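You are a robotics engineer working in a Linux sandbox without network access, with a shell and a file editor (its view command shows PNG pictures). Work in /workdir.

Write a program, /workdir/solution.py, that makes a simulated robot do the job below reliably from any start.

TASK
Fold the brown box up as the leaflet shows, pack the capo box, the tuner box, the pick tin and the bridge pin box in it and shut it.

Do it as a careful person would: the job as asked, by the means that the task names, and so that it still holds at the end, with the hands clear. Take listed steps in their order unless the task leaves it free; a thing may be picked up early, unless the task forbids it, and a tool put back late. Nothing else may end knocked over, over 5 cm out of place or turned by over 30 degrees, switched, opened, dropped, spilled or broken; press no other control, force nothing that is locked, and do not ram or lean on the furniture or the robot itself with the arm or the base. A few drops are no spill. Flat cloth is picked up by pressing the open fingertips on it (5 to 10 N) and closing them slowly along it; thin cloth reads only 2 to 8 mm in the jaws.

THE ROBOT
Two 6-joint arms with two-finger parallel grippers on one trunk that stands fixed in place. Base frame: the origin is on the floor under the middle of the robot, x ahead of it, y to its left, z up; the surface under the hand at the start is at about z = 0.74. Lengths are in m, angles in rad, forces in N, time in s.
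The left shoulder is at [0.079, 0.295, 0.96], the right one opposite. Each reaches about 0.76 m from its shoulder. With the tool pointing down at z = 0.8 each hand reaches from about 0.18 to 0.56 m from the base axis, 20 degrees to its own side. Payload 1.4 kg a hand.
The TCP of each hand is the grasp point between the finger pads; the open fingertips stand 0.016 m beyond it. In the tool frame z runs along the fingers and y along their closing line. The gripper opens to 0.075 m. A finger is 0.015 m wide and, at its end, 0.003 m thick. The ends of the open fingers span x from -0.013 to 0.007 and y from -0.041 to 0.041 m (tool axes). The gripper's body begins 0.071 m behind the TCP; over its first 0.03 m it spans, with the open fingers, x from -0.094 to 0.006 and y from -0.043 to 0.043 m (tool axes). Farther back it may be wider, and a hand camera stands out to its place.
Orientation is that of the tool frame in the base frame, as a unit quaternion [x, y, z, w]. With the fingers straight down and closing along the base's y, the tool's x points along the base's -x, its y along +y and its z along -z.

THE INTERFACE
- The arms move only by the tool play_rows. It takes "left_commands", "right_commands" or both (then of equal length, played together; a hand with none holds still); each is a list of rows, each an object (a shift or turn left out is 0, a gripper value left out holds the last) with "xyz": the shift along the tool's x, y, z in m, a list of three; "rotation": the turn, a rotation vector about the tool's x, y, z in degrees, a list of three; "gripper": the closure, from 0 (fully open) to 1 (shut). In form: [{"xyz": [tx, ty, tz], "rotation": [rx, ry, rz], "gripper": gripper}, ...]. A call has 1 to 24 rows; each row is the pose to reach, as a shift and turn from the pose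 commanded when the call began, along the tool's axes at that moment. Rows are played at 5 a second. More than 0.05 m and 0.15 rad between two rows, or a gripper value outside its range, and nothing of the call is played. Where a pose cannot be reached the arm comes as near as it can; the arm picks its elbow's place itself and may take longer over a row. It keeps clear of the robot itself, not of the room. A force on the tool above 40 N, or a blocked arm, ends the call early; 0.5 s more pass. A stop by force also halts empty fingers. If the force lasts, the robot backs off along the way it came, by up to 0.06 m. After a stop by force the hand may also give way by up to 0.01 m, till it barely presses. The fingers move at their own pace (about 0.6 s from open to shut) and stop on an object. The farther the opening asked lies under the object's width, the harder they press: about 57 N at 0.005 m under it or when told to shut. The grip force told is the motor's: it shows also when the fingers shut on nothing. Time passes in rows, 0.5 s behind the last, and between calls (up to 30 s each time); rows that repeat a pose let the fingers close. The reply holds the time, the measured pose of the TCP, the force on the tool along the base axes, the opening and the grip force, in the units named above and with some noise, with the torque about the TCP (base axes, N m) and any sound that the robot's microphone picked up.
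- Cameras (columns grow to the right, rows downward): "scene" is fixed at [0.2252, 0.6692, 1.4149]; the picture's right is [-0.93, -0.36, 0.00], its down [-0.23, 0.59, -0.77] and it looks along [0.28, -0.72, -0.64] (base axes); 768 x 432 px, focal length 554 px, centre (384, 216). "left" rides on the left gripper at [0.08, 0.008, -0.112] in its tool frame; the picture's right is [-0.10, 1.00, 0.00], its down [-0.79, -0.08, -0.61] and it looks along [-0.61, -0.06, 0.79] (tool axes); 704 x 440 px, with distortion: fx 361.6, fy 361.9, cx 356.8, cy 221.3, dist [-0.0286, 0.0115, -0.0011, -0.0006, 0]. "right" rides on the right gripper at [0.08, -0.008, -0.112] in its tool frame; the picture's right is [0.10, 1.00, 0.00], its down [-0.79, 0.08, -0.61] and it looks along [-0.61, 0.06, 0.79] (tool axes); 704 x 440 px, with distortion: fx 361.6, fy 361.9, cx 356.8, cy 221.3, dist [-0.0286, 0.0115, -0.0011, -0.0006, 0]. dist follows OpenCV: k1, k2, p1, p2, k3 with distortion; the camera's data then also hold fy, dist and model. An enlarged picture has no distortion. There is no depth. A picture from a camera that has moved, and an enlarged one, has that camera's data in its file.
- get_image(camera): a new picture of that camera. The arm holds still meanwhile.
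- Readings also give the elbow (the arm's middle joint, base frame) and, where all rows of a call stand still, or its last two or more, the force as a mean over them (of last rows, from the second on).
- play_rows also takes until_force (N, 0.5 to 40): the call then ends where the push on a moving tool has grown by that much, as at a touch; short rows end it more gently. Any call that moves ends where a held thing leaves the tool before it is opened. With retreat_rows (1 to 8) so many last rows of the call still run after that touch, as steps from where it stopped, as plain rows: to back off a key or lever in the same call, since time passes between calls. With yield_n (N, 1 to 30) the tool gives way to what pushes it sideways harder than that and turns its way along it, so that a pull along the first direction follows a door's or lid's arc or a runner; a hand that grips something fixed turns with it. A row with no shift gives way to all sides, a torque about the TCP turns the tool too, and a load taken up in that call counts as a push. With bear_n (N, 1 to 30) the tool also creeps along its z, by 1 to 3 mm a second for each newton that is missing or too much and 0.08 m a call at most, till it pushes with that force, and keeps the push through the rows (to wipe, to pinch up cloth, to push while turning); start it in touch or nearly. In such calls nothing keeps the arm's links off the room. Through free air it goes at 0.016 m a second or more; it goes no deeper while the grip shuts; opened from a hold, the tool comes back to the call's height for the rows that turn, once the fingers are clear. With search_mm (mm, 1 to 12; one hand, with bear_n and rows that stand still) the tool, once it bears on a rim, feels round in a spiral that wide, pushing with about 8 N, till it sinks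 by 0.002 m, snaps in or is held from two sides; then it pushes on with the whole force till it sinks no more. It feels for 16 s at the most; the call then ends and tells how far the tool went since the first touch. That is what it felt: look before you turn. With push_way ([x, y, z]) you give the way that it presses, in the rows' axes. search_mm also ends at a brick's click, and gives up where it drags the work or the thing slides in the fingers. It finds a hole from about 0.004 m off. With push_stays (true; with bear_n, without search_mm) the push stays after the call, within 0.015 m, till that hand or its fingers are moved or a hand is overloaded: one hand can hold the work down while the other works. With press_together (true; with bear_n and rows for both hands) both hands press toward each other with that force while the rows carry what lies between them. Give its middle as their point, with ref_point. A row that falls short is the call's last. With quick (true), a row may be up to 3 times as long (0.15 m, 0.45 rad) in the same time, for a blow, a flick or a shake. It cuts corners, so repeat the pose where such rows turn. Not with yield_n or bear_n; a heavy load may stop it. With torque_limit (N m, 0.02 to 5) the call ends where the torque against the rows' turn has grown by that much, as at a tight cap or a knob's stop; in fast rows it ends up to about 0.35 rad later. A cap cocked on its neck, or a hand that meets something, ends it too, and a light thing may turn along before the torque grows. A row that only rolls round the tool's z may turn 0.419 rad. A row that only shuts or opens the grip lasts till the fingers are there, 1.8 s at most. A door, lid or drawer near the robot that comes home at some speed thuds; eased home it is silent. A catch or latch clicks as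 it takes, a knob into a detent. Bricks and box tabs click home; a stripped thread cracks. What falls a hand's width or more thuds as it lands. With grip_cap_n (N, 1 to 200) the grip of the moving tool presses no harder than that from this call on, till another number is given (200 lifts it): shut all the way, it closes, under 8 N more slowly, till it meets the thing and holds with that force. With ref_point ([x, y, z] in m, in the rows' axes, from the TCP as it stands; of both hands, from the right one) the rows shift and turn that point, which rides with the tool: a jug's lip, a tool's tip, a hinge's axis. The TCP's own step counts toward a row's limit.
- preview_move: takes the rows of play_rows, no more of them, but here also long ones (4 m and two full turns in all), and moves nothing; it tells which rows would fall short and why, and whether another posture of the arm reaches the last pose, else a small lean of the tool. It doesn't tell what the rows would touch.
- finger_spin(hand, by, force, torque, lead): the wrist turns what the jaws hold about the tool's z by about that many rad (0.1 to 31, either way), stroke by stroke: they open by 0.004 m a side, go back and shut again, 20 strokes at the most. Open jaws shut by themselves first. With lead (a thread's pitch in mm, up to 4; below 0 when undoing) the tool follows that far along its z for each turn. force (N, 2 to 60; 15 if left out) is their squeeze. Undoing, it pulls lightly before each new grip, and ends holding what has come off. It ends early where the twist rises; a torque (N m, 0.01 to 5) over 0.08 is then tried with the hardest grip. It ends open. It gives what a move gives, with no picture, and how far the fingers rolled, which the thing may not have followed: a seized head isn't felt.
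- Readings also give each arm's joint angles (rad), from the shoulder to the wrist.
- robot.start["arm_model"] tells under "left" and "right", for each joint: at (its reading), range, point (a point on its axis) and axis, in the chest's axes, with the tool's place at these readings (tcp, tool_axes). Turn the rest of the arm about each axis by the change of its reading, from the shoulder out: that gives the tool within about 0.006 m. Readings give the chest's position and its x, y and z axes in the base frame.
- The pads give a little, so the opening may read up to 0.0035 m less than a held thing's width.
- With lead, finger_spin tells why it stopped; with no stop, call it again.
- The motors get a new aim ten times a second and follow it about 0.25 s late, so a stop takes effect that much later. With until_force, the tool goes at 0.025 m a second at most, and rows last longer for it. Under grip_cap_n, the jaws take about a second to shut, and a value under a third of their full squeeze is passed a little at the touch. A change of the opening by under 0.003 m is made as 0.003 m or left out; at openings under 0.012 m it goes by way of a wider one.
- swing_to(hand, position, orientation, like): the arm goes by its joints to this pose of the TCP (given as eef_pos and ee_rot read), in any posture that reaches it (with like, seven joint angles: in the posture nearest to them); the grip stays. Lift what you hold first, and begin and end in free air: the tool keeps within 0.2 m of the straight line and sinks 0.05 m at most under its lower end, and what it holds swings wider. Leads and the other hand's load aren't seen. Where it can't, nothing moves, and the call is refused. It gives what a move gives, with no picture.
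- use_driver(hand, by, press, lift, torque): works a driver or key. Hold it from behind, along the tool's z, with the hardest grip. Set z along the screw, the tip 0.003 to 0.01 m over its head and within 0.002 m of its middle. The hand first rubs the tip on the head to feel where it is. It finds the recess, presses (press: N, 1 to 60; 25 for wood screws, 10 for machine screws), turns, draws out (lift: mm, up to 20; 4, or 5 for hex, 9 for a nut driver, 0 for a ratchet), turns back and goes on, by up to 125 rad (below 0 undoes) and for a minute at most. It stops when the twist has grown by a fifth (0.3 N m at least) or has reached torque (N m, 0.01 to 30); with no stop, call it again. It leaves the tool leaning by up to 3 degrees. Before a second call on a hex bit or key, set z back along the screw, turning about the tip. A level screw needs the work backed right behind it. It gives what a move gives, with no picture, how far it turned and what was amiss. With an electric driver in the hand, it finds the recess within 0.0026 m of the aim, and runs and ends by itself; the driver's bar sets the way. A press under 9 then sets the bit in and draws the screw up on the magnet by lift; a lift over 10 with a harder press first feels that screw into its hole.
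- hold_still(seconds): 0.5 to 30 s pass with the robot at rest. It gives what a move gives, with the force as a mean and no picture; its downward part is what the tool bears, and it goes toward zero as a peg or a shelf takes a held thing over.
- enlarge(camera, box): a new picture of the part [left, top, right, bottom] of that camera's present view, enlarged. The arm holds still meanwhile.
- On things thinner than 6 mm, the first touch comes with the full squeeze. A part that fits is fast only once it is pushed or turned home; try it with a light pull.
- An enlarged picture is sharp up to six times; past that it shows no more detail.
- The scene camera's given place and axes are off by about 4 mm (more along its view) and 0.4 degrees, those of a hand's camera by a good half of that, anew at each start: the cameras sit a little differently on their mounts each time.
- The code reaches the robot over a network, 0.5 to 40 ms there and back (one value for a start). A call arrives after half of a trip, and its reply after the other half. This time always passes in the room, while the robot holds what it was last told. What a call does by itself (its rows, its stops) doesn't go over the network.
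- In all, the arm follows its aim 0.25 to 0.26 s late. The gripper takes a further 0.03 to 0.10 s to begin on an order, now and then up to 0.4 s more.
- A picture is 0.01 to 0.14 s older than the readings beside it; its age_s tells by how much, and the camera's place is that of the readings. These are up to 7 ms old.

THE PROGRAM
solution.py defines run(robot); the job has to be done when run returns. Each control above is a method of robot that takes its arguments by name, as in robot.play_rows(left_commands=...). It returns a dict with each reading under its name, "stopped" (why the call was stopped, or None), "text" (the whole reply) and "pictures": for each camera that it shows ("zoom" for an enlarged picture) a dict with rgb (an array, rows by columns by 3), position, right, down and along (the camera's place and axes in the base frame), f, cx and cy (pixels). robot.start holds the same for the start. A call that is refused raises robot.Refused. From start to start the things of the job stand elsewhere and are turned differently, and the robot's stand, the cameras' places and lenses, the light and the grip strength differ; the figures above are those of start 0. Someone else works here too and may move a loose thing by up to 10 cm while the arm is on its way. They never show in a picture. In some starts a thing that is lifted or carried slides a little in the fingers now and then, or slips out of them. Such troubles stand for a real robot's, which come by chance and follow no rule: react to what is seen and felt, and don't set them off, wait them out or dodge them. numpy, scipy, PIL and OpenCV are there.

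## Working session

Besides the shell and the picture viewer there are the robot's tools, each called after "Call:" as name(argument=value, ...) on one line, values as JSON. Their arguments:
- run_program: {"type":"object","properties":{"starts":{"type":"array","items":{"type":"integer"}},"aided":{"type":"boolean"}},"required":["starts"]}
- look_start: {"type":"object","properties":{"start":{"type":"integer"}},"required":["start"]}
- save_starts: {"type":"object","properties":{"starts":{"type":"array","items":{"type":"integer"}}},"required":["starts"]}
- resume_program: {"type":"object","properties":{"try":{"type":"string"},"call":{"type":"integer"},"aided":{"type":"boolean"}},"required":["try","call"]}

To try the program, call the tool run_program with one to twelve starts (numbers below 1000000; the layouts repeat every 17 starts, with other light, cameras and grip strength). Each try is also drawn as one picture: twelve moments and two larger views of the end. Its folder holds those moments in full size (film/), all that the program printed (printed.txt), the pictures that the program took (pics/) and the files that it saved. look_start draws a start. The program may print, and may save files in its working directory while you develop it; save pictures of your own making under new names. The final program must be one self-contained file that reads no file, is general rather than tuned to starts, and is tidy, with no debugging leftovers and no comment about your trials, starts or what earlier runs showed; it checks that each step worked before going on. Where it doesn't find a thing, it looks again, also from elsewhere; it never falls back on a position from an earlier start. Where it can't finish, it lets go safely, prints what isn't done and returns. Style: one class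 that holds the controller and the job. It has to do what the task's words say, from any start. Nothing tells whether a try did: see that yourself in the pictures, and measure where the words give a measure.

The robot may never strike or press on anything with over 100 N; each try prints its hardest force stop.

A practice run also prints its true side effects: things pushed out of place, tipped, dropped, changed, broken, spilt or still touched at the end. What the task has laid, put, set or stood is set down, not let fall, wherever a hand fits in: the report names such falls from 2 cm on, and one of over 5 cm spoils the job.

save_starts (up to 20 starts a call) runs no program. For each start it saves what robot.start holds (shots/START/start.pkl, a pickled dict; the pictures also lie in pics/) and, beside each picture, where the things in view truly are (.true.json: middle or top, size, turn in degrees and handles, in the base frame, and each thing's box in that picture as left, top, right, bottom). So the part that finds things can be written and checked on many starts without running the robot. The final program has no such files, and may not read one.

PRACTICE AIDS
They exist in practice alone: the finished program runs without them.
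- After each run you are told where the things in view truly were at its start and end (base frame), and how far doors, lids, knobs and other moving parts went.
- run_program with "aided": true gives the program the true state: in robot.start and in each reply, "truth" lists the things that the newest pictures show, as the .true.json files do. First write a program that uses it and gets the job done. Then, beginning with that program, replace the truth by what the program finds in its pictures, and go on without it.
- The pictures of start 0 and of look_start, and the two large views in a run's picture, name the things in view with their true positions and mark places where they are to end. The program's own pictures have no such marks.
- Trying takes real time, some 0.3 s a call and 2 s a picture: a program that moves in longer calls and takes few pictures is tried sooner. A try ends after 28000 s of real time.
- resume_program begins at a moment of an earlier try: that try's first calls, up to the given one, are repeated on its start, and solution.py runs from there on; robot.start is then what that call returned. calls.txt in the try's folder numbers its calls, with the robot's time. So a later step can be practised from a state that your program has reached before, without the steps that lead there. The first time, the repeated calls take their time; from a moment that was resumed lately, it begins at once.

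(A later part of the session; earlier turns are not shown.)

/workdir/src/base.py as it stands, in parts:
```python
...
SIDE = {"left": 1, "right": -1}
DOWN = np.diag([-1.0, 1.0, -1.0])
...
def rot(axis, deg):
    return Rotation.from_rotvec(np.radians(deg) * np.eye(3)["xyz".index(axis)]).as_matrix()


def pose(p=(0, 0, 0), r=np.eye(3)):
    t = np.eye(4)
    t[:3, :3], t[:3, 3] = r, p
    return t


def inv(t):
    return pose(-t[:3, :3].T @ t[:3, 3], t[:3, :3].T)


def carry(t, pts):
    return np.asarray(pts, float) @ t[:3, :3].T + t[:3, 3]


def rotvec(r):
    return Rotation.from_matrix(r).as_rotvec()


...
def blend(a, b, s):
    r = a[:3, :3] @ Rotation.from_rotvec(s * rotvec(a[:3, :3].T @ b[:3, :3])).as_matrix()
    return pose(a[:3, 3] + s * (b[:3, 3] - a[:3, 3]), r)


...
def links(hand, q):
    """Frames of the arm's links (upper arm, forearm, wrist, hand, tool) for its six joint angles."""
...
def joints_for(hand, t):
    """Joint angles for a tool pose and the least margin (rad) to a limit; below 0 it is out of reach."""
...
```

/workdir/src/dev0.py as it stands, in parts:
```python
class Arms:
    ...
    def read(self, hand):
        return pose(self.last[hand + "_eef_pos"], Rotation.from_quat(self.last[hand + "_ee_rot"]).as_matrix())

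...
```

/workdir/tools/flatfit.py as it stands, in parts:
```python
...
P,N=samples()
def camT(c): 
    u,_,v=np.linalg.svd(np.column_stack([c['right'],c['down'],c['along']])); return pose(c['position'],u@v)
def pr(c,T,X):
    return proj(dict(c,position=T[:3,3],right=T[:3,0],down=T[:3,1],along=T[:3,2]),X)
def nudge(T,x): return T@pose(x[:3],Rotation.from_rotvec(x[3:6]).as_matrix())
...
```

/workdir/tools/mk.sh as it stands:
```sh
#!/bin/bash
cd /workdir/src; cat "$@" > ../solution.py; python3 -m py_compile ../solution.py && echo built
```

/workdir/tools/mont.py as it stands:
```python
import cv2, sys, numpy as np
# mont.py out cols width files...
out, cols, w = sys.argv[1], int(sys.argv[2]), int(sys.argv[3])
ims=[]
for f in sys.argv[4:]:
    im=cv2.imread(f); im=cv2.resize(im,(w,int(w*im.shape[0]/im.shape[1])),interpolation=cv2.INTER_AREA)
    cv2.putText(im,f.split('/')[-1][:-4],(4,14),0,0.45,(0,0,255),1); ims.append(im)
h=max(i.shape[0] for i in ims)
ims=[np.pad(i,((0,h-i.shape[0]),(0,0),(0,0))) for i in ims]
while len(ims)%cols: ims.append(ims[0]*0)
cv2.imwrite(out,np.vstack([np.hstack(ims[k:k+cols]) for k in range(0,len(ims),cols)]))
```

View /workdir/tmp/m.png

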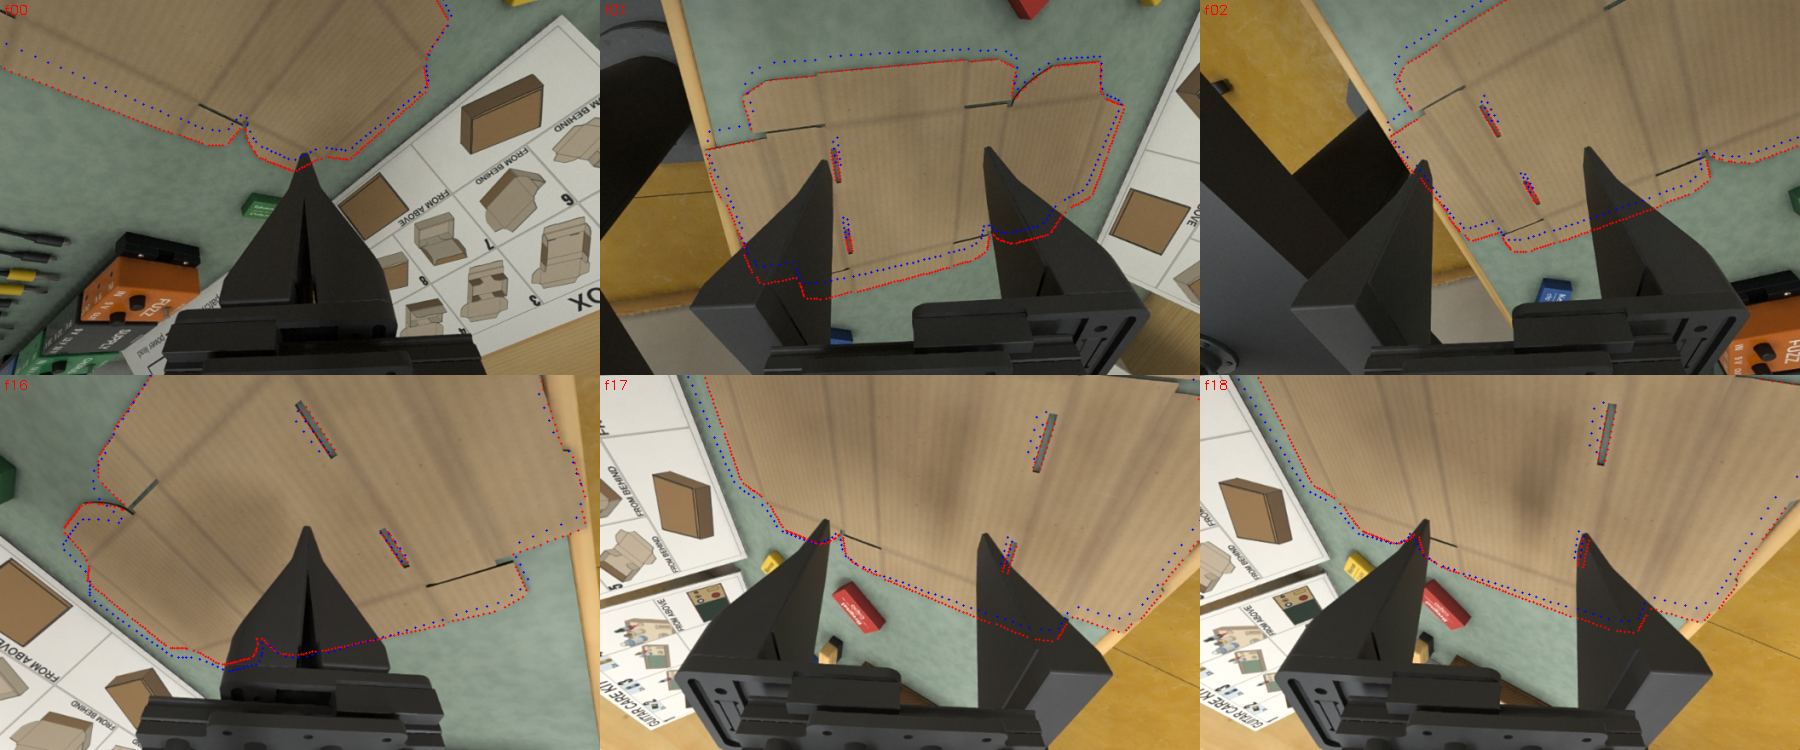

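```bash
cd /workdir && cat > tools/calfit.py <<'EOF'
import sys; sys.path.insert(0,'/workdir/src'); sys.path.insert(0,'/workdir/tools')
from flatfit import *
import pickle
np.set_printoptions(precision=2,suppress=True,linewidth=170)
D=[d for d in pickle.load(open(sys.argv[1],'rb')) if (abs(d['res'])<1).mean()>0.88]
def grav(h,q):
    # gravity torque per joint with rough masses
    def U(q):
        u,f,w,p,t=links(h,q)
        return 9.81*(1.47*carry(u,(0,0,.13))[2]+0.98*carry(f,(.12,0,.05))[2]+.47*carry(w,(.03,0,-.05))[2]+.4*carry(p,(0,0,-0.005))[2]+.7*carry(t,(-.04,0,-.09))[2])
    return np.array([-(U(q+1e-4*e)-U(q-1e-4*e))/2e-4 for e in np.eye(6)])
for d in D:
    d['qq']=joints_for(d['hand'],d['read'])[0]; d['g']=grav(d['hand'],d['qq']); d['mount']=inv(d['read'])@camT(d['pic'])
    d['lag']=np.tanh((joints_for(d['hand'],d['cmd'])[0]-d['qq'])/0.003)
def model(x,d,use):
    k=0 if d['hand']=='left' else 1
    B=d['B']@pose((x[0],x[1],0),rot('z',np.degrees(x[2])))
    y=x[3+k*30:33+k*30]
    q=d['qq']+y[:6]+use[0]*y[12:18]*d['g']+use[1]*y[18:24]*d['lag']+use[2]*y[24:30]*np.tanh(d['g']/0.05)
    tool=links(d['hand'],q)[-1]
    return B,tool,nudge(tool@d['mount'],y[6:12])
for use in [(0,0,0),(1,0,0),(1,1,0),(1,0,1),(1,1,1)]:
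    sig=np.r_[.001,.001,.01,np.tile(np.r_[[.05]*6,[.003]*3,[.006]*3,[.02]*6,[.01]*6,[.01]*6],2)]
    def f(x):
        r=[x/sig*.5]
        for d in D:
            B,tool,T=model(x,d,use); ok=d['ok']
            r.append(((pr(d['pic'],T,carry(B,P[ok]))-d['m'][ok])*d['nn'][ok]).sum(1)[abs(d['res'])<.6][::3])
        return np.concatenate(r)
    r=least_squares(f,np.zeros(63),x_scale=sig,method='lm'); x=r.x
    E=[]
    for d in D:
        B,tool,T=model(x,d,use); tip=carry(inv(T)@tool,(0,0,.015))
        E.append((carry(inv(B)@T,tip)-carry(inv(d['B'])@d['T'],tip))*1000)
    print(use,'rms px %.2f'%np.sqrt(np.mean(r.fun[63:]**2)),'tip rms',np.sqrt(np.mean(np.square(E),0)),'max',np.abs(E).max(0),'box',x[:3]*[1000,1000,57.3])
    for k in (0,1):
        y=x[3+k*30:33+k*30]; print('   off',np.degrees(y[:6]),'mount',y[6:9]*1000,np.degrees(y[9:12]),'flex',np.degrees(y[12:18]),'lag',np.degrees(y[18:24]),'lash',np.degrees(y[24:]))
print(np.array([d['g'] for d in D])[:6]); print(D[0]['mount'].round(5).tolist(),D[-1]['mount'].round(5).tolist())
EOF
time python3 tools/calfit.py runs/006_start0/data2.pkl
```

```text
(0, 0, 0) rms px 1.31 tip rms [1.15 1.   0.81] max [2.63 2.55 2.58] box [-4.86  4.84  0.73]
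   off [ 0.05  0.74  0.03  1.09  1.39 -1.35] mount [-0.77 -0.44  0.4 ] [ 0.19  0.06 -0.  ] flex [-0.  0. -0. -0.  0. -0.] lag [-0.  0.  0. -0. -0.  0.] lash [-0.  0.  0.  0.  0.  0.]
   off [ 1.44  0.86 -0.67 -0.22  1.87 -2.6 ] mount [ 3.62  1.93 -3.12] [ 0.27 -0.65  0.12] flex [ 0.  0.  0.  0.  0. -0.] lag [0. 0. 0. 0. 0. 0.] lash [0. 0. 0. 0. 0. 0.]
(1, 0, 0) rms px 1.24 tip rms [0.92 0.99 0.7 ] max [1.91 1.99 2.09] box [-3.59  2.93  0.71]
   off [ 0.06  1.25 -0.9   1.19  1.31 -1.38] mount [-1.07 -0.74  0.95] [ 0.2   0.09 -0.01] flex [ 0.   -0.02  0.07  0.2  -0.4   3.28] lag [-0. -0. -0. -0.  0.  0.] lash [-0. -0. -0.  0.  0.  0.]
   off [ 1.22  0.22 -1.01 -0.39  1.88 -2.69] mount [ 3.15  0.09 -1.56] [ 0.23 -0.57  0.12] flex [ 0.    0.02  0.12  0.46  0.78 -4.04] lag [0. 0. 0. 0. 0. 0.] lash [0. 0. 0. 0. 0. 0.]
(1, 1, 0) rms px 0.77 tip rms [0.78 0.66 0.68] max [1.98 1.3  1.47] box [-5.98  1.42  0.71]
   off [ 0.52  0.52 -0.59  1.22  1.47 -1.09] mount [-0.71 -0.79  1.87] [ 0.31  0.14 -0.11] flex [-0.    0.02  0.07  0.26  0.42  5.48] lag [-0.17 -0.07 -0.03 -0.07  0.09 -0.03] lash [ 0.  0. -0.  0.  0. -0.]
   off [ 1.27 -1.11 -0.03 -0.71  1.81 -2.05] mount [ 1.87 -0.27 -0.36] [ 0.29 -0.37 -0.35] flex [0.   0.05 0.19 0.06 1.09 1.03] lag [-0.23 -0.05 -0.02 -0.07  0.05 -0.08] lash [0. 0. 0. 0. 0. 0.]
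(1, 0, 1) rms px 1.22 tip rms [0.9  1.01 0.71] max [1.88 2.06 2.04] box [-3.48  2.8   0.74]
   off [ 0.03  1.41 -1.02  1.16  1.23 -1.42] mount [-1.41 -0.7   0.65] [0.21 0.15 0.04] flex [ 0.   -0.03  0.06  0.09 -0.45  0.07] lag [-0. -0. -0.  0. -0. -0.] lash [-0.    0.06 -0.04  0.21 -0.01  0.53]
   off [ 1.21  0.16 -0.96 -0.46  1.89 -2.71] mount [ 3.05  0.13 -1.51] [ 0.25 -0.55  0.14] flex [-0.    0.02  0.13  0.47  0.85 -0.19] lag [0. 0. 0. 0. 0. 0.] lash [ 0.    0.01 -0.04  0.02 -0.01 -0.47]
(1, 1, 1) rms px 0.76 tip rms [0.81 0.66 0.67] max [2.28 1.29 1.45] box [-6.11  1.14  0.72]
   off [ 0.53  0.65 -0.58  1.18  1.42 -1.07] mount [-0.85 -0.64  1.64] [ 0.33  0.15 -0.05] flex [-0.    0.01  0.06  0.18  0.13  0.16] lag [-0.17 -0.07 -0.04 -0.06  0.11 -0.06] lash [ 0.    0.03 -0.02  0.12  0.04  0.95]
   off [ 1.26 -1.11  0.02 -0.71  1.81 -2.08] mount [ 1.92 -0.29 -0.46] [ 0.27 -0.38 -0.34] flex [ 0.    0.05  0.2   0.03  1.17 -0.07] lag [-0.23 -0.05 -0.02 -0.07  0.05 -0.08] lash [ 0.   -0.04  0.   -0.01 -0.02  0.15]
[[-0.   11.08  5.71  0.58 -0.13  0.01]
 [-0.    7.13  5.23  0.41 -0.15  0.01]
 [-0.    8.79  5.17  0.1  -0.04 -0.  ]
 [-0.    7.28  5.08  0.55  0.15 -0.  ]
 [-0.   11.4   5.82  0.82 -0.   -0.  ]
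 [-0.    9.88  5.59  0.52  0.07 -0.  ]]
[[-0.09732, -0.78605, -0.61046, 0.07949], [0.99525, -0.07697, -0.05956, 0.00826], [-0.00017, -0.61336, 0.78981, -0.11162], [0.0, 0.0, 0.0, 1.0]] [[0.0972, -0.78678, -0.60953, 0.08009], [0.99526, 0.07772, 0.05839, -0.00745], [0.00143, -0.61232, 0.79061, -0.11207], [0.0, 0.0, 0.0, 1.0]]
real	0m8.626s
user	0m8.665s
sys	0m0.060s
```

```bash
cd /workdir && cat > tools/calfit2.py <<'EOF'
import sys; sys.path.insert(0,'/workdir/src'); sys.path.insert(0,'/workdir/tools')
from flatfit import *
import pickle
np.set_printoptions(precision=2,suppress=True,linewidth=190)
D=[d for d in pickle.load(open(sys.argv[1],'rb')) if (abs(d['res'])<1).mean()>0.88]
exec(open('/workdir/tools/calfit.py').read().split("D=[d for")[1].split("\n",1)[1].split("def model")[0])
names=['off','mount','flex','lag','gain','base','tool']
sg=dict(off=[.05]*6,mount=[.002]*3+[.005]*3,flex=[.005]*3+[.02]*3,lag=[.01]*6,gain=[.03]*6,base=[.003]*3+[.01]*3,tool=[.003]*3+[.02]*3)
def model(x,d,use):
    k=0 if d['hand']=='left' else 1
    B=d['B']@pose((x[0],x[1],0),rot('z',np.degrees(x[2])))
    y=dict(zip(use,x[6:].reshape(2,-1,6)[k])); z=np.zeros(6)
    q=d['qq']+y['off']+y.get('flex',z)*d['g']+y.get('lag',z)*d['lag']+y.get('gain',z)*(d['qq']-np.radians([40,35,90,40,90,0]))
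    tool=links(d['hand'],q)[-1]
    b=pose((0.06,.3*SIDE[d['hand']],.9)); tool=nudge(nudge(b,y.get('base',z))@inv(b)@tool,y.get('tool',z))
    return B,tool,nudge(tool@d['mount'],y['mount'])
for use,sc in [(['off','mount','lag'],0),(['off','mount','lag','flex'],1),(['off','mount','lag','gain'],0),(['off','mount','lag','base'],0),(['off','mount','lag','gain','flex'],0),(['off','mount','lag','gain','flex','base'],1)]:
    sig=np.r_[.0003,.0003,.005,[.01 if sc else 1e-6]*3,np.tile(np.concatenate([sg[u] for u in use]),2)]
    def f(x):
        r=[x/sig*1.5]
        for d in D:
            B,tool,T=model(x,d,use); ok=d['ok']; c=dict(d['pic']); c['f']*=1+x[5]; c['fy']*=1+x[5]
            r.append(((pr(c,T,carry(B,P[ok]*(1+x[3],1+x[4],1)))-d['m'][ok])*d['nn'][ok]).sum(1)[abs(d['res'])<.6][::3])
        return np.concatenate(r)
    r=least_squares(f,np.zeros(len(sig)),x_scale=sig,method='lm'); x=r.x
    E=[]
    for d in D:
        B,tool,T=model(x,d,use); tip=carry(inv(T)@tool,(0,0,.015))
        E.append((carry(inv(B)@T,tip)-carry(inv(d['B'])@d['T'],tip))*1000)
    print(use,'rms px %.2f'%np.sqrt(np.mean(r.fun[len(x):]**2)),'tip rms',np.sqrt(np.mean(np.square(E),0)),'box',x[:6]*[1000,1000,57.3,100,100,100])
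    for k in (0,1):
        print('  ',*['%s %s'%(u,y*(np.r_[[1000]*3,[57.3]*3] if u in('mount','base','tool') else 100 if u=='gain' else 57.3)) for u,y in zip(use,x[6:].reshape(2,-1,6)[k])])
EOF
time python3 tools/calfit2.py runs/006_start0/data2.pkl
```

```text
['off', 'mount', 'lag'] rms px 0.95 tip rms [0.78 0.96 0.73] box [-2.35  0.86  0.66 -0.    0.   -0.  ]
   off [ 0.5   1.05 -0.59  1.13  1.67 -1.07] mount [ 1.46 -0.33  1.96  0.45 -0.15 -0.23] lag [-0.14 -0.11 -0.06 -0.08  0.14 -0.06]
   off [ 1.01  0.28 -0.07 -0.36  1.82 -2.27] mount [ 1.43  0.5  -1.45  0.28 -0.34 -0.32] lag [-0.2  -0.04 -0.03 -0.07  0.01 -0.01]
['off', 'mount', 'lag', 'flex'] rms px 0.59 tip rms [1.86 3.16 3.76] box [-0.98  0.39  0.74  1.62  2.28 -0.1 ]
   off [ 0.14  0.95 -1.19  1.72  1.48 -1.19] mount [ 0.38 -2.21 -0.16  0.16 -0.19 -0.17] lag [-0.14 -0.08  0.03 -0.03 -0.06  0.02] flex [-0.   -0.01 -0.01  0.47 -0.33  0.17]
   off [ 0.81 -0.64  0.36 -0.45  1.83 -2.49] mount [ 0.35 -0.84 -3.97  0.14 -0.13 -0.14] lag [-0.2  -0.05 -0.01 -0.05 -0.04 -0.06] flex [ 0.    0.04 -0.04  0.28  0.5  -0.07]
['off', 'mount', 'lag', 'gain'] rms px 0.70 tip rms [0.68 0.64 0.63] box [-0.84  0.24  0.65 -0.    0.   -0.  ]
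   off [ 0.19  1.49 -1.24  1.43  1.61 -1.18] mount [ 0.17 -0.71  1.04  0.1  -0.09 -0.08] lag [-0.16 -0.08 -0.02 -0.05 -0.02 -0.07] gain [-1.75 -1.53 -0.86 -0.8  -0.18 -0.19]
   off [ 0.88  0.55 -0.15 -0.6   1.87 -2.35] mount [ 1.42  0.77 -2.31  0.05 -0.26 -0.3 ] lag [-0.24 -0.05 -0.03 -0.06  0.   -0.07] gain [-1.75 -1.43 -1.28 -0.81 -0.73 -0.  ]
['off', 'mount', 'lag', 'base'] rms px 0.62 tip rms [0.64 1.   0.7 ] box [-0.06 -0.01  0.37  0.    0.   -0.  ]
   off [ 0.33  0.98  0.1   1.08  1.46 -1.3 ] mount [ 0.31 -1.44  0.48  0.09 -0.06 -0.07] lag [-0.14 -0.07 -0.04 -0.05 -0.03 -0.02] base [ 6.43 -4.27  1.12  0.06 -0.26 -0.01]
   off [ 0.44  0.78  0.12 -0.31  1.66 -2.45] mount [-0.46  0.5  -3.95 -0.03 -0.08 -0.02] lag [-0.15 -0.05 -0.03 -0.03 -0.12  0.02] base [-0.13  6.11 -1.5  -0.17 -0.89  0.02]
['off', 'mount', 'lag', 'gain', 'flex'] rms px 0.64 tip rms [0.54 0.62 0.56] box [-0.59  0.21  0.69 -0.    0.    0.  ]
   off [ 0.17 -0.03 -1.43  1.66  1.57 -1.14] mount [ 0.06 -1.11  1.86  0.11 -0.05 -0.05] lag [-0.16 -0.07 -0.01 -0.06  0.01 -0.09] gain [-1.7  -2.97 -0.44 -0.78 -2.76 -0.23] flex [-0.    0.15  0.01 -0.04 -2.55 -0.74]
   off [ 0.89 -0.68 -1.66 -0.27  1.91 -2.41] mount [ 1.19  0.36 -2.19  0.11 -0.24 -0.27] lag [-0.24 -0.05 -0.03 -0.08  0.01 -0.08] gain [-1.56 -1.72 -0.07 -0.48  1.01 -0.13] flex [ 0.    0.12  0.27 -0.49  2.05 -1.07]
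['off', 'mount', 'lag', 'gain', 'flex', 'base'] rms px 0.34 tip rms [1.45 1.34 2.01] box [-0.05  0.    0.38  0.46  0.72  0.44]
   off [ 0.45 -0.76 -0.11  1.53  1.39 -1.02] mount [ 0.11 -2.8   0.68  0.02 -0.1  -0.08] lag [-0.15 -0.05  0.02 -0.05 -0.06 -0.01] gain [-0.01 -1.52 -0.06  0.09 -1.26 -0.03] flex [-0.    0.14 -0.01  0.58 -0.38 -0.01] base [ 6.72 -2.68 -0.5   0.06 -0.6  -0.02]
   off [ 0.51 -0.6  -0.15 -0.44  1.75 -2.36] mount [-0.47 -0.57 -3.75  0.03 -0.02 -0.  ] lag [-0.19 -0.06 -0.02 -0.03 -0.07 -0.06] gain [-0.73 -1.56  0.3   0.48 -0.31 -0.04] flex [ 0.    0.17 -0.06  0.54  0.77 -0.13] base [-2.04  2.72 -0.66  0.15 -0.96  0.02]
real	0m10.625s
user	0m10.614s
sys	0m0.123s
```

```bash
cd /workdir && cat > tools/cal0.py <<'EOF'
import sys; sys.path.insert(0,'/workdir/src'); sys.path.insert(0,'/workdir/tools')
src=open('/workdir/tools/calfit2.py').read().split("for use,sc in")[0]
exec(src)
use=['off','mount','base']
sg['base']=[.005]*3+[1e-6]*3; sg['mount']=[.0015]*3+[.004]*3
LAG=np.radians([-.17,-.06,-.02,-.05,-.04,-.03]); FLEX=np.radians([0,.1,0.05,.5,.4,0])
for d in D: d['qq']=d['qq']+LAG*d['lag']+FLEX*d['g']
sig=np.r_[.0003,.0003,.005,[1e-6]*3,np.tile(np.concatenate([sg[u] for u in use]),2)]
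def f(x):
    r=[x/sig*3]
    for d in D:
        B,tool,T=model(x,d,use); ok=d['ok']
        r.append(((pr(d['pic'],T,carry(B,P[ok]))-d['m'][ok])*d['nn'][ok]).sum(1)[abs(d['res'])<.6][::3])
    return np.concatenate(r)
r=least_squares(f,np.zeros(len(sig)),x_scale=sig,method='lm'); x=r.x
print(np.sqrt(np.mean(r.fun[len(x):]**2)),x[:3]*[1000,1000,57.3])
print({h:x[6:].reshape(2,-1,6)[k].round(5).tolist() for k,h in enumerate(SIDE)})
EOF
python3 tools/cal0.py runs/006_start0/data2.pkl
```

```text
0.8357833614927458 [-0.04 -0.01  0.2 ]
{'left': [[0.01275, -0.02509, 0.00631, 0.02494, 0.02654, -0.01897], [-5e-05, -0.00113, 0.00199, 0.00314, -0.00107, -0.00063], [0.00971, -0.0019, -0.00374, 0.0, -0.0, -0.0]], 'right': [[0.00687, -0.02951, 0.00623, -0.00826, 0.03288, -0.04183], [0.00081, -0.00036, -0.00152, 0.00329, -0.00371, -0.00402], [0.00022, 0.00516, -0.00303, -0.0, -0.0, 0.0]]}
```

```bash
cd /workdir && cat > src/dev1.py <<'EOF'

STICK = np.radians([0.25, 1.1, 0.7, 0.6, 0.78, 0.42])
SAG = np.radians([0, 0.15, 0.03, 0, 0, 0])
LASH = np.radians([-0.17, -0.06, -0.02, -0.05, -0.04, -0.03])
FLEX = np.radians([0, 0.1, 0.05, 0.5, 0.4, 0])
GAIN = np.array([80, 80, 80, 10, 10, 10.0])
TIP = np.array([0.0005, 0, 0.015])
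CAL0 = {'left': [[0.01275, -0.02509, 0.00631, 0.02494, 0.02654, -0.01897], [-5e-05, -0.00113, 0.00199, 0.00314, -0.00107, -0.00063], [0.00971, -0.0019, -0.00374, 0.0, -0.0, -0.0]], 'right': [[0.00687, -0.02951, 0.00623, -0.00826, 0.03288, -0.04183], [0.00081, -0.00036, -0.00152, 0.00329, -0.00371, -0.00402], [0.00022, 0.00516, -0.00303, -0.0, -0.0, 0.0]]}


def axes(hand, q):
    """Points on the six joint axes and their directions."""
    s = SIDE[hand]
    upper, fore, wrist, palm, tool = links(hand, q)
    points = np.array([(0.06, 0.3 * s, 0.96), upper[:3, 3], fore[:3, 3], wrist[:3, 3], palm[:3, 3], palm[:3, 3]])
    return points, np.array([(0, 0, -s), upper[:3, 1], upper[:3, 1], upper[:3, 1], s * palm[:3, 0], s * palm[:3, 2]])


def jacobian(hand, q, point):
    points, dirs = axes(hand, q)
    return np.cross(dirs, point - points).T


def weight(hand, q):
    """Torque of the arm's own weight about each joint."""
    torque = np.zeros(6)
    parts = ((1.47, (0, 0, 0.13)), (0.98, (0.12, 0, 0.05)), (0.47, (0.03, 0, -0.05)), (0.4, (0, 0, 0)), (0.7, (-0.04, 0, -0.09)))
    points, dirs = axes(hand, q)
    for i, (frame, (mass, middle)) in enumerate(zip(links(hand, q), parts)):
        torque[:i + 2] -= 9.81 * mass * np.cross(dirs, carry(frame, middle) - points)[:i + 2, 2]
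    return torque


class Arms:
    def __init__(self, robot):
        self.robot = robot
        self.last = robot.start
        self.cal = {h: np.array(CAL0[h]) for h in SIDE}
        self.cmd = {h: links(h, self.q(h))[-1] for h in SIDE}
        self.goal = {h: self.true(h) for h in SIDE}
        self.push = {h: np.zeros(3) for h in SIDE}
        self.gap = {h: self.last[h + "_finger_gap"] for h in SIDE}
        self.extra = {h: np.zeros(6) for h in SIDE}

    def q(self, hand):
        return np.delete(np.array(self.last[hand + "_joint angles"]), 2)

    def lag(self, hand):
        return joints_for(hand, self.cmd[hand])[0] - self.q(hand)

    def true(self, hand):
        q, c, lag = self.q(hand), self.cal[hand], self.lag(hand)
        return pose(c[2, :3]) @ links(hand, q + c[0] + FLEX * weight(hand, q) + LASH * np.tanh(lag / 0.003))[-1]

    def motor(self, hand, t):
        c = self.cal[hand]
        q, margin = joints_for(hand, pose(-c[2, :3]) @ t)
        return q - c[0] - FLEX * weight(hand, q), margin

    def swing(self, hand, t):
        q, m = self.motor(hand, t)
        if m < 0: print("swing out of reach", hand, q.round(2), m)
        c = links(hand, q)[-1]
        self.last = self.robot.swing_to(hand=hand, position=c[:3, 3].tolist(), orientation=Rotation.from_matrix(c[:3, :3]).as_quat().tolist(), like=np.insert(q, 2, 0).tolist())
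        self.cmd[hand], self.goal[hand], self.push[hand] = c, t.copy(), np.zeros(3)

    def play(self, rows, gaps=None, **options):
        for i in range(0, len(next(iter(rows.values()))), 24):
            call = {}
            for h in rows:
                ds = [inv(self.cmd[h]) @ t for t in rows[h][i:i + 24]]
                call[h + "_commands"] = [{"xyz": d[:3, 3].tolist(), "rotation": np.degrees(rotvec(d[:3, :3])).tolist()} for d in ds]
                if gaps and h in gaps:
                    for row, g in zip(call[h + "_commands"], gaps[h][i:i + 24]):
                        row["gripper"] = float(np.clip(1 - g / 0.075, 0, 1))
                self.cmd[h] = rows[h][i:i + 24][-1]
            self.last = self.robot.play_rows(**call, **options)
            if self.last["stopped"]:
                print("  stopped:", self.last["stopped"])
                for h in rows:
                    self.cmd[h] = links(h, self.q(h))[-1]
                    self.goal[h] = self.true(h)
                return False
        return True

    def move(self, step=0.015, turn=0.09, rest=0, **paths):
        """Each path is a list of way points: a pose, or a dict with pose, push (N) and gap (m)."""
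        states = {}
        for h, path in paths.items():
            states[h] = [dict(pose=self.goal[h], push=self.push[h], gap=self.gap[h])]
            for w in path if isinstance(path, list) else [path]:
                states[h].append({**states[h][-1], **(w if isinstance(w, dict) else {"pose": w})})
        legs = max(len(p) for p in states.values())
        states = {h: p + [p[-1]] * (legs - len(p)) for h, p in states.items()}
        fine = {h: [] for h in states}
        for i in range(legs - 1):
            n = 1
            for p in states.values():
                d = inv(p[i]["pose"]) @ p[i + 1]["pose"]
                n = max(n, np.linalg.norm(d[:3, 3]) / step, np.linalg.norm(rotvec(d[:3, :3])) / turn, np.linalg.norm(np.subtract(p[i]["push"], p[i + 1]["push"])) / 2, abs(p[i]["gap"] - p[i + 1]["gap"]) / 0.025)
            n = int(np.ceil(n - 1e-6))
            for h, p in states.items():
                for s in np.arange(1, n + 1) / n:
                    fine[h].append((blend(p[i]["pose"], p[i + 1]["pose"], s), (1 - s) * np.array(p[i]["push"]) + s * np.array(p[i + 1]["push"]), (1 - s) * p[i]["gap"] + s * p[i + 1]["gap"]))
        rows, gaps = {}, {}
        for h, way in fine.items():
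            rows[h], before, lead, worst = [], self.q(h), np.zeros(6), 1
            for t, push, gap in way:
                q, margin = self.motor(h, t)
                worst = min(worst, margin)
                d = q - before
                lead = np.where(abs(d) > 0.0015, np.sign(d), 0.5 * lead)
                before = np.where(abs(d) > 0.0015, q, before)
                bend = jacobian(h, q, carry(t, TIP)).T @ push / GAIN
                rows[h].append(links(h, q + bend - SAG + lead * (0.9 * STICK - LASH))[-1])
            if worst < 0: print("  !! out of reach", h, round(worst, 3))
            rows[h] += [links(h, q + bend - SAG + 0.6 * lead * STICK)[-1]] * rest
            if way[-1][2] != self.gap[h] or way[0][2] != self.gap[h]:
                gaps[h] = [w[2] for w in way] + [way[-1][2]] * rest
            self.goal[h], self.push[h], self.gap[h] = way[-1]
        return self.play(rows, gaps)

    def settle(self, *hands, tol=0.0008):
        for i in range(4):
            off = [h for h in hands if np.linalg.norm(carry(self.true(h), TIP) - carry(self.goal[h], TIP)) > tol]
            if not off: break
            self.move(**{h: {} for h in off}, rest=0)
        return i

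    def tell(self, hand, label=""):
        t = inv(self.B) @ self.true(hand)
        e = carry(t, TIP) - carry(inv(self.B) @ self.goal[hand], TIP)
        print("%s %s tip %s err %s lag %s F %s" % (label, hand[0], (carry(t, TIP) * 1000).round(1), (e * 1000).round(1), np.degrees(self.lag(hand)).round(1), self.last[hand + "_force"]))

    def state(self, label=""):
        out = []
        for t in self.last.get("truth", []):
            if t["name"] == "brown box":
                out.append("box %s %s tilt %s" % (t["centre"], t["yaw"], t["tilt"]))
            elif "now" in t:
                out.append("%s=%d" % ("".join(w[0] for w in t["name"].split()[2:]), t["now"]))
        print(label, "t=%.0f" % self.last["time"], " ".join(out))

    def at(self, p, r, tip=TIP):
        """Tool pose with the fingertip at p (mm) and the axes r, in the box frame."""
        return self.B @ pose(np.array(p) / 1000 - r @ tip, r)

    def zoom(self, p=(0, 0, 20), w=300):
        c = self.robot.start["pictures"]["scene"] if "scene" in self.robot.start["pictures"] else SCENE0
        d = carry(self.B, np.array(p) / 1000) - c["position"]; z = d @ c["along"]
        x, y = c["cx"] + c["f"] * (d @ c["right"]) / z, c["cy"] + c["f"] * (d @ c["down"]) / z
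        x, y = np.clip(x, w / 2, 768 - w / 2), np.clip(y, w * .28, 432 - w * .28)
        self.last = {**self.last, **self.robot.enlarge(camera="scene", box=[int(x - w / 2), int(y - w * .28), int(x + w / 2), int(y + w * .28)])}

SCENE0 = {"position": np.array([0.2252, 0.6692, 1.4149]), "right": np.array([-0.9328, -0.3603, 0.0]), "down": np.array([-0.2297, 0.5947, -0.7705]), "along": np.array([0.2776, -0.7187, -0.6375]), "f": 553.6, "cx": 384.0, "cy": 216.0}
EOF
cat > src/exp3.py <<'EOF'

def run(robot):
    np.set_printoptions(suppress=True, linewidth=150)
    a = Arms(robot)
    a.B = pose((0.412, 0.05, 0.74), rot("z", 6.2))
    RR = rot("x", 25) @ rot("y", -15) @ DOWN
    RL = rot("x", -30) @ rot("y", -10) @ DOWN
    a.swing("right", a.at((0, -10, 80), RR))
    a.swing("left", a.at((0, 140, 80), RL))
    a.move(left=dict(gap=0), right=dict(gap=0), rest=2)
    a.move(left=a.at((0, 140, 15), RL), right=a.at((0, -10, 15), RR))
    for h in SIDE: a.tell(h, "above")
    print(a.settle("left", "right"))
    for h in SIDE: a.tell(h, "settled")
    a.move(left=a.at((0, 140, 0), RL), right=a.at((0, -10, 3), RR), step=0.005)
    for h in SIDE: a.tell(h, "down")
    a.move(left=dict(push=(0, 0, -2)), right=dict(push=(0, 0, -8)), rest=2)
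    for h in SIDE:
        a.tell(h, "press")
        q = a.q(h); t = links(h, q)[-1]
        print(" tau/lag", ((jacobian(h, q, t[:3, 3]).T @ a.last[h + "_force"] + axes(h, q)[1] @ a.last[h + "_torque"]) / a.lag(h)).round(0))
    a.zoom((0, 100, 20))
    a.state()
    a.move(left=dict(pose=a.at((0, 131, 1), RL), push=a.B[:3, :3] @ (0, -3, -1)), step=0.003, rest=2)
    a.tell("left", "edge"); a.state()
    a.zoom((0, 100, 20), 200)
    for ang in (5, 10, 20, 30):
        c, s = np.cos(np.radians(ang)), np.sin(np.radians(ang))
        a.move(left=dict(pose=a.at((0, 86.5 + 44.5 * c, 1.4 + 44.5 * s), RL), push=a.B[:3, :3] @ (0, -3 * c, 0.5)), step=0.003, rest=1)
        a.tell("left", "ang %d" % ang); a.state()
    a.zoom((0, 100, 20), 200)
EOF
tools/mk.sh base.py dev1.py exp3.py
```

```text
built
```

Call:
run_program(starts=[0], aided=true)

```text
start 0: the program ran to its end; ended at 18 s after 18 calls; force stops 0; side effects: spares box is still touched; picture: runs/007_start0/film.png
truly, at the start (base frame, m): brown box middle [0.412, 0.05, 0.741], turned -84.0 degrees; capo box middle [0.492, 0.26, 0.749], turned -39.0 degrees; brown box inside top [0.414, 0.05, 0.743], turned -84.0 degrees; tuner box middle [0.325, -0.184, 0.749], turned -121.0 degrees; pick tin middle [0.646, 0.278, 0.748], turned -124.0 degrees; bridge pin box middle [0.654, -0.116, 0.748], turned 15.0 degrees; brown box left front ear middle [0.306, 0.148, 0.741], turned to -0.0 degrees (shut 90.0, open 0.0); brown box left side middle [0.4, 0.159, 0.741], turned to 0.0 degrees (shut 90.0, open 0.0); brown box left back ear middle [0.491, 0.169, 0.741], turned to 0.0 degrees (shut 90.0, open 0.0); brown box front wall middle [0.321, 0.04, 0.741], turned to -0.0 degrees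 (shut 90.0, open 0.0); patch lead middle [0.353, -0.4, 0.743]; power lead middle [0.353, -0.488, 0.743]; brown box wall top middle [0.295, 0.037, 0.741], turned to -0.0 degrees (shut 90.0, open 0.0); brown box inner wall middle [0.27, 0.034, 0.741], turned to 0.0 degrees (shut 90.0, open 0.0); power lead middle [0.353, -0.312, 0.743]; brown box back wall middle [0.503, 0.06, 0.741], turned to -0.0 degrees (shut 90.0, open 0.0)
truly, at the end (base frame, m): brown box middle [0.412, 0.05, 0.741], turned -84.0 degrees; capo box middle [0.492, 0.26, 0.749], turned -39.0 degrees; brown box inside top [0.414, 0.05, 0.743], turned -84.0 degrees; tuner box middle [0.325, -0.184, 0.749], turned -121.0 degrees; pick tin middle [0.646, 0.278, 0.748], turned -124.0 degrees; bridge pin box middle [0.654, -0.116, 0.748], turned 15.0 degrees; brown box left side middle [0.4, 0.159, 0.741], turned to 0.0 degrees (shut 90.0, open 0.0); brown box front wall middle [0.321, 0.04, 0.741], turned to 0.0 degrees (shut 90.0, open 0.0); brown box right side middle [0.424, -0.058, 0.741], turned to 0.0 degrees (shut 90.0, open 0.0); brown box back wall middle [0.503, 0.06, 0.741], turned to 0.0 degrees (shut 90.0, open 0.0); brown box left front ear middle [0.306, 0.148, 0.742], turned to 0.0 degrees (shut 90.0, open 0.0); brown box left back ear middle [0.491, 0.169, 0.741], turned to 0.0 degrees (shut 90.0, open 0.0); brown box wall top middle [0.295, 0.037, 0.742], turned to -0.0 degrees (shut 90.0, open 0.0); brown box right front ear middle [0.331, -0.069, 0.742], turned to 0.0 degrees (shut 90.0, open 0.0); brown box right back ear middle [0.515, -0.048, 0.741], turned to 0.0 degrees (shut 90.0, open 0.0); brown box inner wall middle [0.27, 0.034, 0.742], turned to -0.0 degrees (shut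 90.0, open 0.0)
truly, parts that move: brown box left front ear turns from 90 (shut) to 0 (open) degrees: -0 at the start, -0 to -0 on the way, 0 at the end; brown box left side turns from 90 (shut) to 0 (open) degrees: 0 at the start, 0 to 0 on the way, 0 at the end; brown box left back ear turns from 90 (shut) to 0 (open) degrees: 0 at the start, 0 to 0 on the way, 0 at the end; brown box front wall turns from 90 (shut) to 0 (open) degrees: -0 at the start, -0 to -0 on the way, 0 at the end; brown box wall top turns from 90 (shut) to 0 (open) degrees: -0 at the start, -0 to -0 on the way, -0 at the end; brown box inner wall turns from 90 (shut) to 0 (open) degrees: 0 at the start, 0 to 0 on the way, -0 at the end; brown box back wall turns from 90 (shut) to 0 (open) degrees: -0 at the start, -0 to -0 on the way, 0 at the end; brown box right side turns from 90 (shut) to 0 (open) degrees: 0 at the start, 0 to 0 on the way, 0 at the end
above l tip [ -2.5 141.7  13.8] err [-2.5  1.7 -1.2] lag [-0.   0.7  0.8 -1.5 -0.5  0.3] F [-0.2, 0.6, 2.3]
above r tip [ -1.6 -10.2  15.7] err [-1.6 -0.2  0.7] lag [-0.1  0.8  1.3 -1.9 -0.2  0.1] F [0.6, 0.4, 1.2]
3
settled l tip [  0.1 140.3  14.2] err [ 0.1  0.3 -0.8] lag [-0.3 -0.2  0.  -0.5 -0.2  0. ] F [0.5, -0.2, 0.4]
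settled r tip [-0.8 -9.1 15.2] err [-0.8  0.9  0.2] lag [-0.1 -0.1  0.8 -0.8  0.   0.5] F [1.7, 0.3, -0.3]
down l tip [ -3.  139.9   1.2] err [-3.  -0.1  1.2] lag [-0.   1.2  0.6 -1.5 -0.3  0. ] F [-1.0, 1.4, 4.0]
down r tip [-0.7 -7.5  6.6] err [-0.7  2.5  3.6] lag [-0.2  1.2  0.6 -1.2 -0.   0.2] F [0.4, 0.9, 1.0]
press l tip [ -2.7 140.6   1.2] err [-2.7  0.6  1.2] lag [-0.   0.7  0.2 -0.6  0.9 -0.2] F [0.1, -0.7, 2.5]
 tau/lag [-411.  -69. -122.    7.  -21.  -19.]
press r tip [ -0.7 -10.4   2.7] err [-0.7 -0.4 -0.3] lag [-0.1  2.6  1.5  3.2  2.6 -0.7] F [0.0, 1.0, 5.3]
 tau/lag [-218.  -55.  -60.   -8.  -10.  -14.]
 t=12 box [0.412, 0.05, 0.741] -84.0 tilt 0 ls=0 fw=0 rs=0 bw=0 lfe=0 lbe=0 wt=0 rfe=0 rbe=0 iw=0
edge l tip [ -0.9 131.9   1.6] err [-0.9  0.9  0.6] lag [ 0.8  0.3 -0.4 -0.9 -1.6  1. ] F [-0.3, 2.9, 0.6]
 t=13 box [0.412, 0.05, 0.741] -84.0 tilt 0 ls=0 fw=0 rs=0 bw=0 lfe=0 lbe=0 wt=0 rfe=0 rbe=0 iw=0
ang 5 l tip [ -3.6 124.2   6.5] err [-3.6 -6.6  1.2] lag [ 0.1 -1.1 -0.6 -0.1 -1.3  0.3] F [-0.6, -0.6, -1.8]
 t=15 box [0.412, 0.05, 0.741] -84.0 tilt 0 ls=0 fw=0 lfe=0 rs=0 bw=0 lbe=0 wt=0 rfe=0 rbe=0 iw=0
ang 10 l tip [ -0.8 122.9  12. ] err [-0.8 -7.4  2.8] lag [ 0.1 -0.9 -0.7  0.6 -0.7  0.1] F [-0.6, 0.0, -1.4]
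 t=16 box [0.412, 0.05, 0.741] -84.0 tilt 0 ls=0 fw=0 rs=0 lfe=0 bw=0 lbe=0 wt=0 rfe=0 rbe=0 iw=0
ang 20 l tip [ -0.3 119.4  18.9] err [-0.3 -8.9  2.3] lag [ 0.1 -1.2 -0.7  0.8 -0.6  0.2] F [0.0, -0.9, -1.5]
 t=17 box [0.412, 0.05, 0.741] -84.0 tilt 0 ls=0 fw=0 rs=0 bw=0 lfe=0 lbe=0 wt=0 rfe=0 rbe=0 iw=0
ang 30 l tip [  0.3 116.7  25.9] err [ 0.3 -8.3  2.2] lag [ 0.2 -1.3 -0.7  0.8  0.1  0.6] F [0.0, 0.5, -1.7]
 t=18 box [0.412, 0.05, 0.741] -84.0 tilt 0 ls=0 fw=0 rs=0 bw=0 lfe=0 lbe=0 wt=0 rfe=0 rbe=0 iw=0
```

```bash
cd /workdir && python3 tools/mont.py tmp/m.png 2 768 runs/007_start0/pics/0*zoom.png
```

```text
(no output)
```

View /workdir/tmp/m.png

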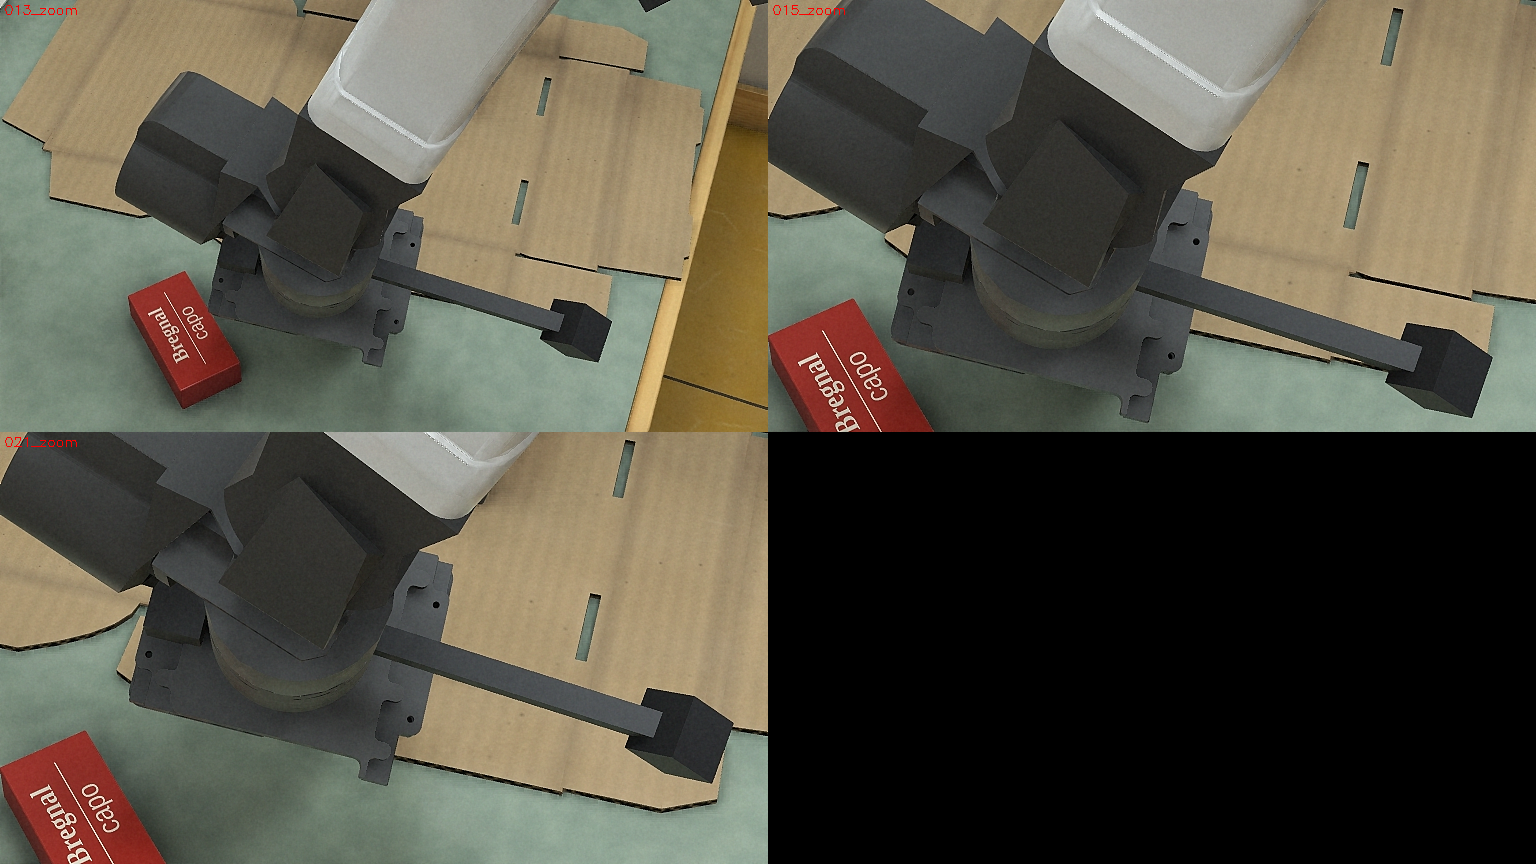

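```bash
cd /workdir && cat > src/exp4.py <<'EOF'

def run(robot):
    np.set_printoptions(suppress=True, linewidth=150)
    a = Arms(robot)
    a.B = pose((0.412, 0.05, 0.74), rot("z", 6.2))
    RR = rot("x", 25) @ rot("y", -15) @ DOWN
    RL = rot("x", -30) @ rot("y", -10) @ DOWN
    a.swing("left", a.at((0, 140, 120), RL))
    robot.hold_still(seconds=1)
    q = joints_for("left", a.cmd["left"])[0]
    for d, n in ((3, 2), (-3, 2), (3, 12), (-3, 12), (0.5, 1), (0.5, 1), (0.5, 1), (0.5, 1), (0.5, 1), (0.5, 1)):
        a.play({"left": [links("left", q + np.radians(d) * (k + 1) / n)[-1] for k in range(n)]})
        q = q + np.radians(d)
        print(d, n, np.degrees(a.lag("left")).round(2), end=" ")
        for s in (0.5, 2) if n > 1 else ():
            a.last = robot.hold_still(seconds=s)
            print(np.degrees(a.lag("left")).round(2), end=" ")
        print()
    a.swing("right", a.at((0, -10, 80), RR))
    a.swing("left", a.at((0, 140, 80), RL))
    a.move(left=dict(gap=0), right=dict(gap=0), rest=2)
    a.move(right=a.at((0, -10, 15), RR))
    a.move(right=a.at((0, -10, 3), RR), step=0.005)
    a.move(right=dict(push=(0, 0, -14)), rest=2)
    for gap, tilt, N in ((0, 10, 4), (0.075, 8, 4), (0, 10, 8), (0.075, 8, 8), (0.075, 30, 8), (0, 30, 8), (0.075, 60, 8)):
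        RL = rot("x", -tilt) @ DOWN
        tip = TIP + (0, gap / 2 if gap else -0.002, 0)
        a.move(left=dict(pose=a.at((0, 138, 25), RL, tip), gap=gap, push=(0, 0, 0)))
        a.move(left=a.at((0, 138, 1), RL, tip), step=0.005, rest=2)
        a.move(left=dict(push=(0, 0, -2)), rest=2)
        z = (carry(inv(a.B) @ a.true("left"), tip) * 1000)[2]
        a.move(left=dict(pose=a.at((0, 130, z), RL, tip), push=a.B[:3, :3] @ (0, -N, -1)), step=0.002, rest=2)
        print(gap, tilt, N, "edge", (carry(inv(a.B) @ a.true("left"), tip) * 1000).round(1), a.last["left_force"])
        for ang in (3, 6, 12, 20):
            c, s = np.cos(np.radians(ang)), np.sin(np.radians(ang))
            a.move(left=dict(pose=a.at((0, 86.5 + 43.5 * c, z + 43.5 * s), RL, tip), push=a.B[:3, :3] @ (0, -N * c, 0.5)), step=0.002, rest=1)
            print("   ", (carry(inv(a.B) @ a.true("left"), tip) * 1000).round(1), [t["now"] for t in a.last["truth"] if t["name"].endswith("left side")], end="")
        print()
        a.state()
        if [t["now"] for t in a.last["truth"] if t["name"].endswith("left side")][0] > 5: break
    robot.get_image(camera="left"); robot.get_image(camera="right")
EOF
tools/mk.sh base.py dev1.py exp4.py
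```

```text
built
```

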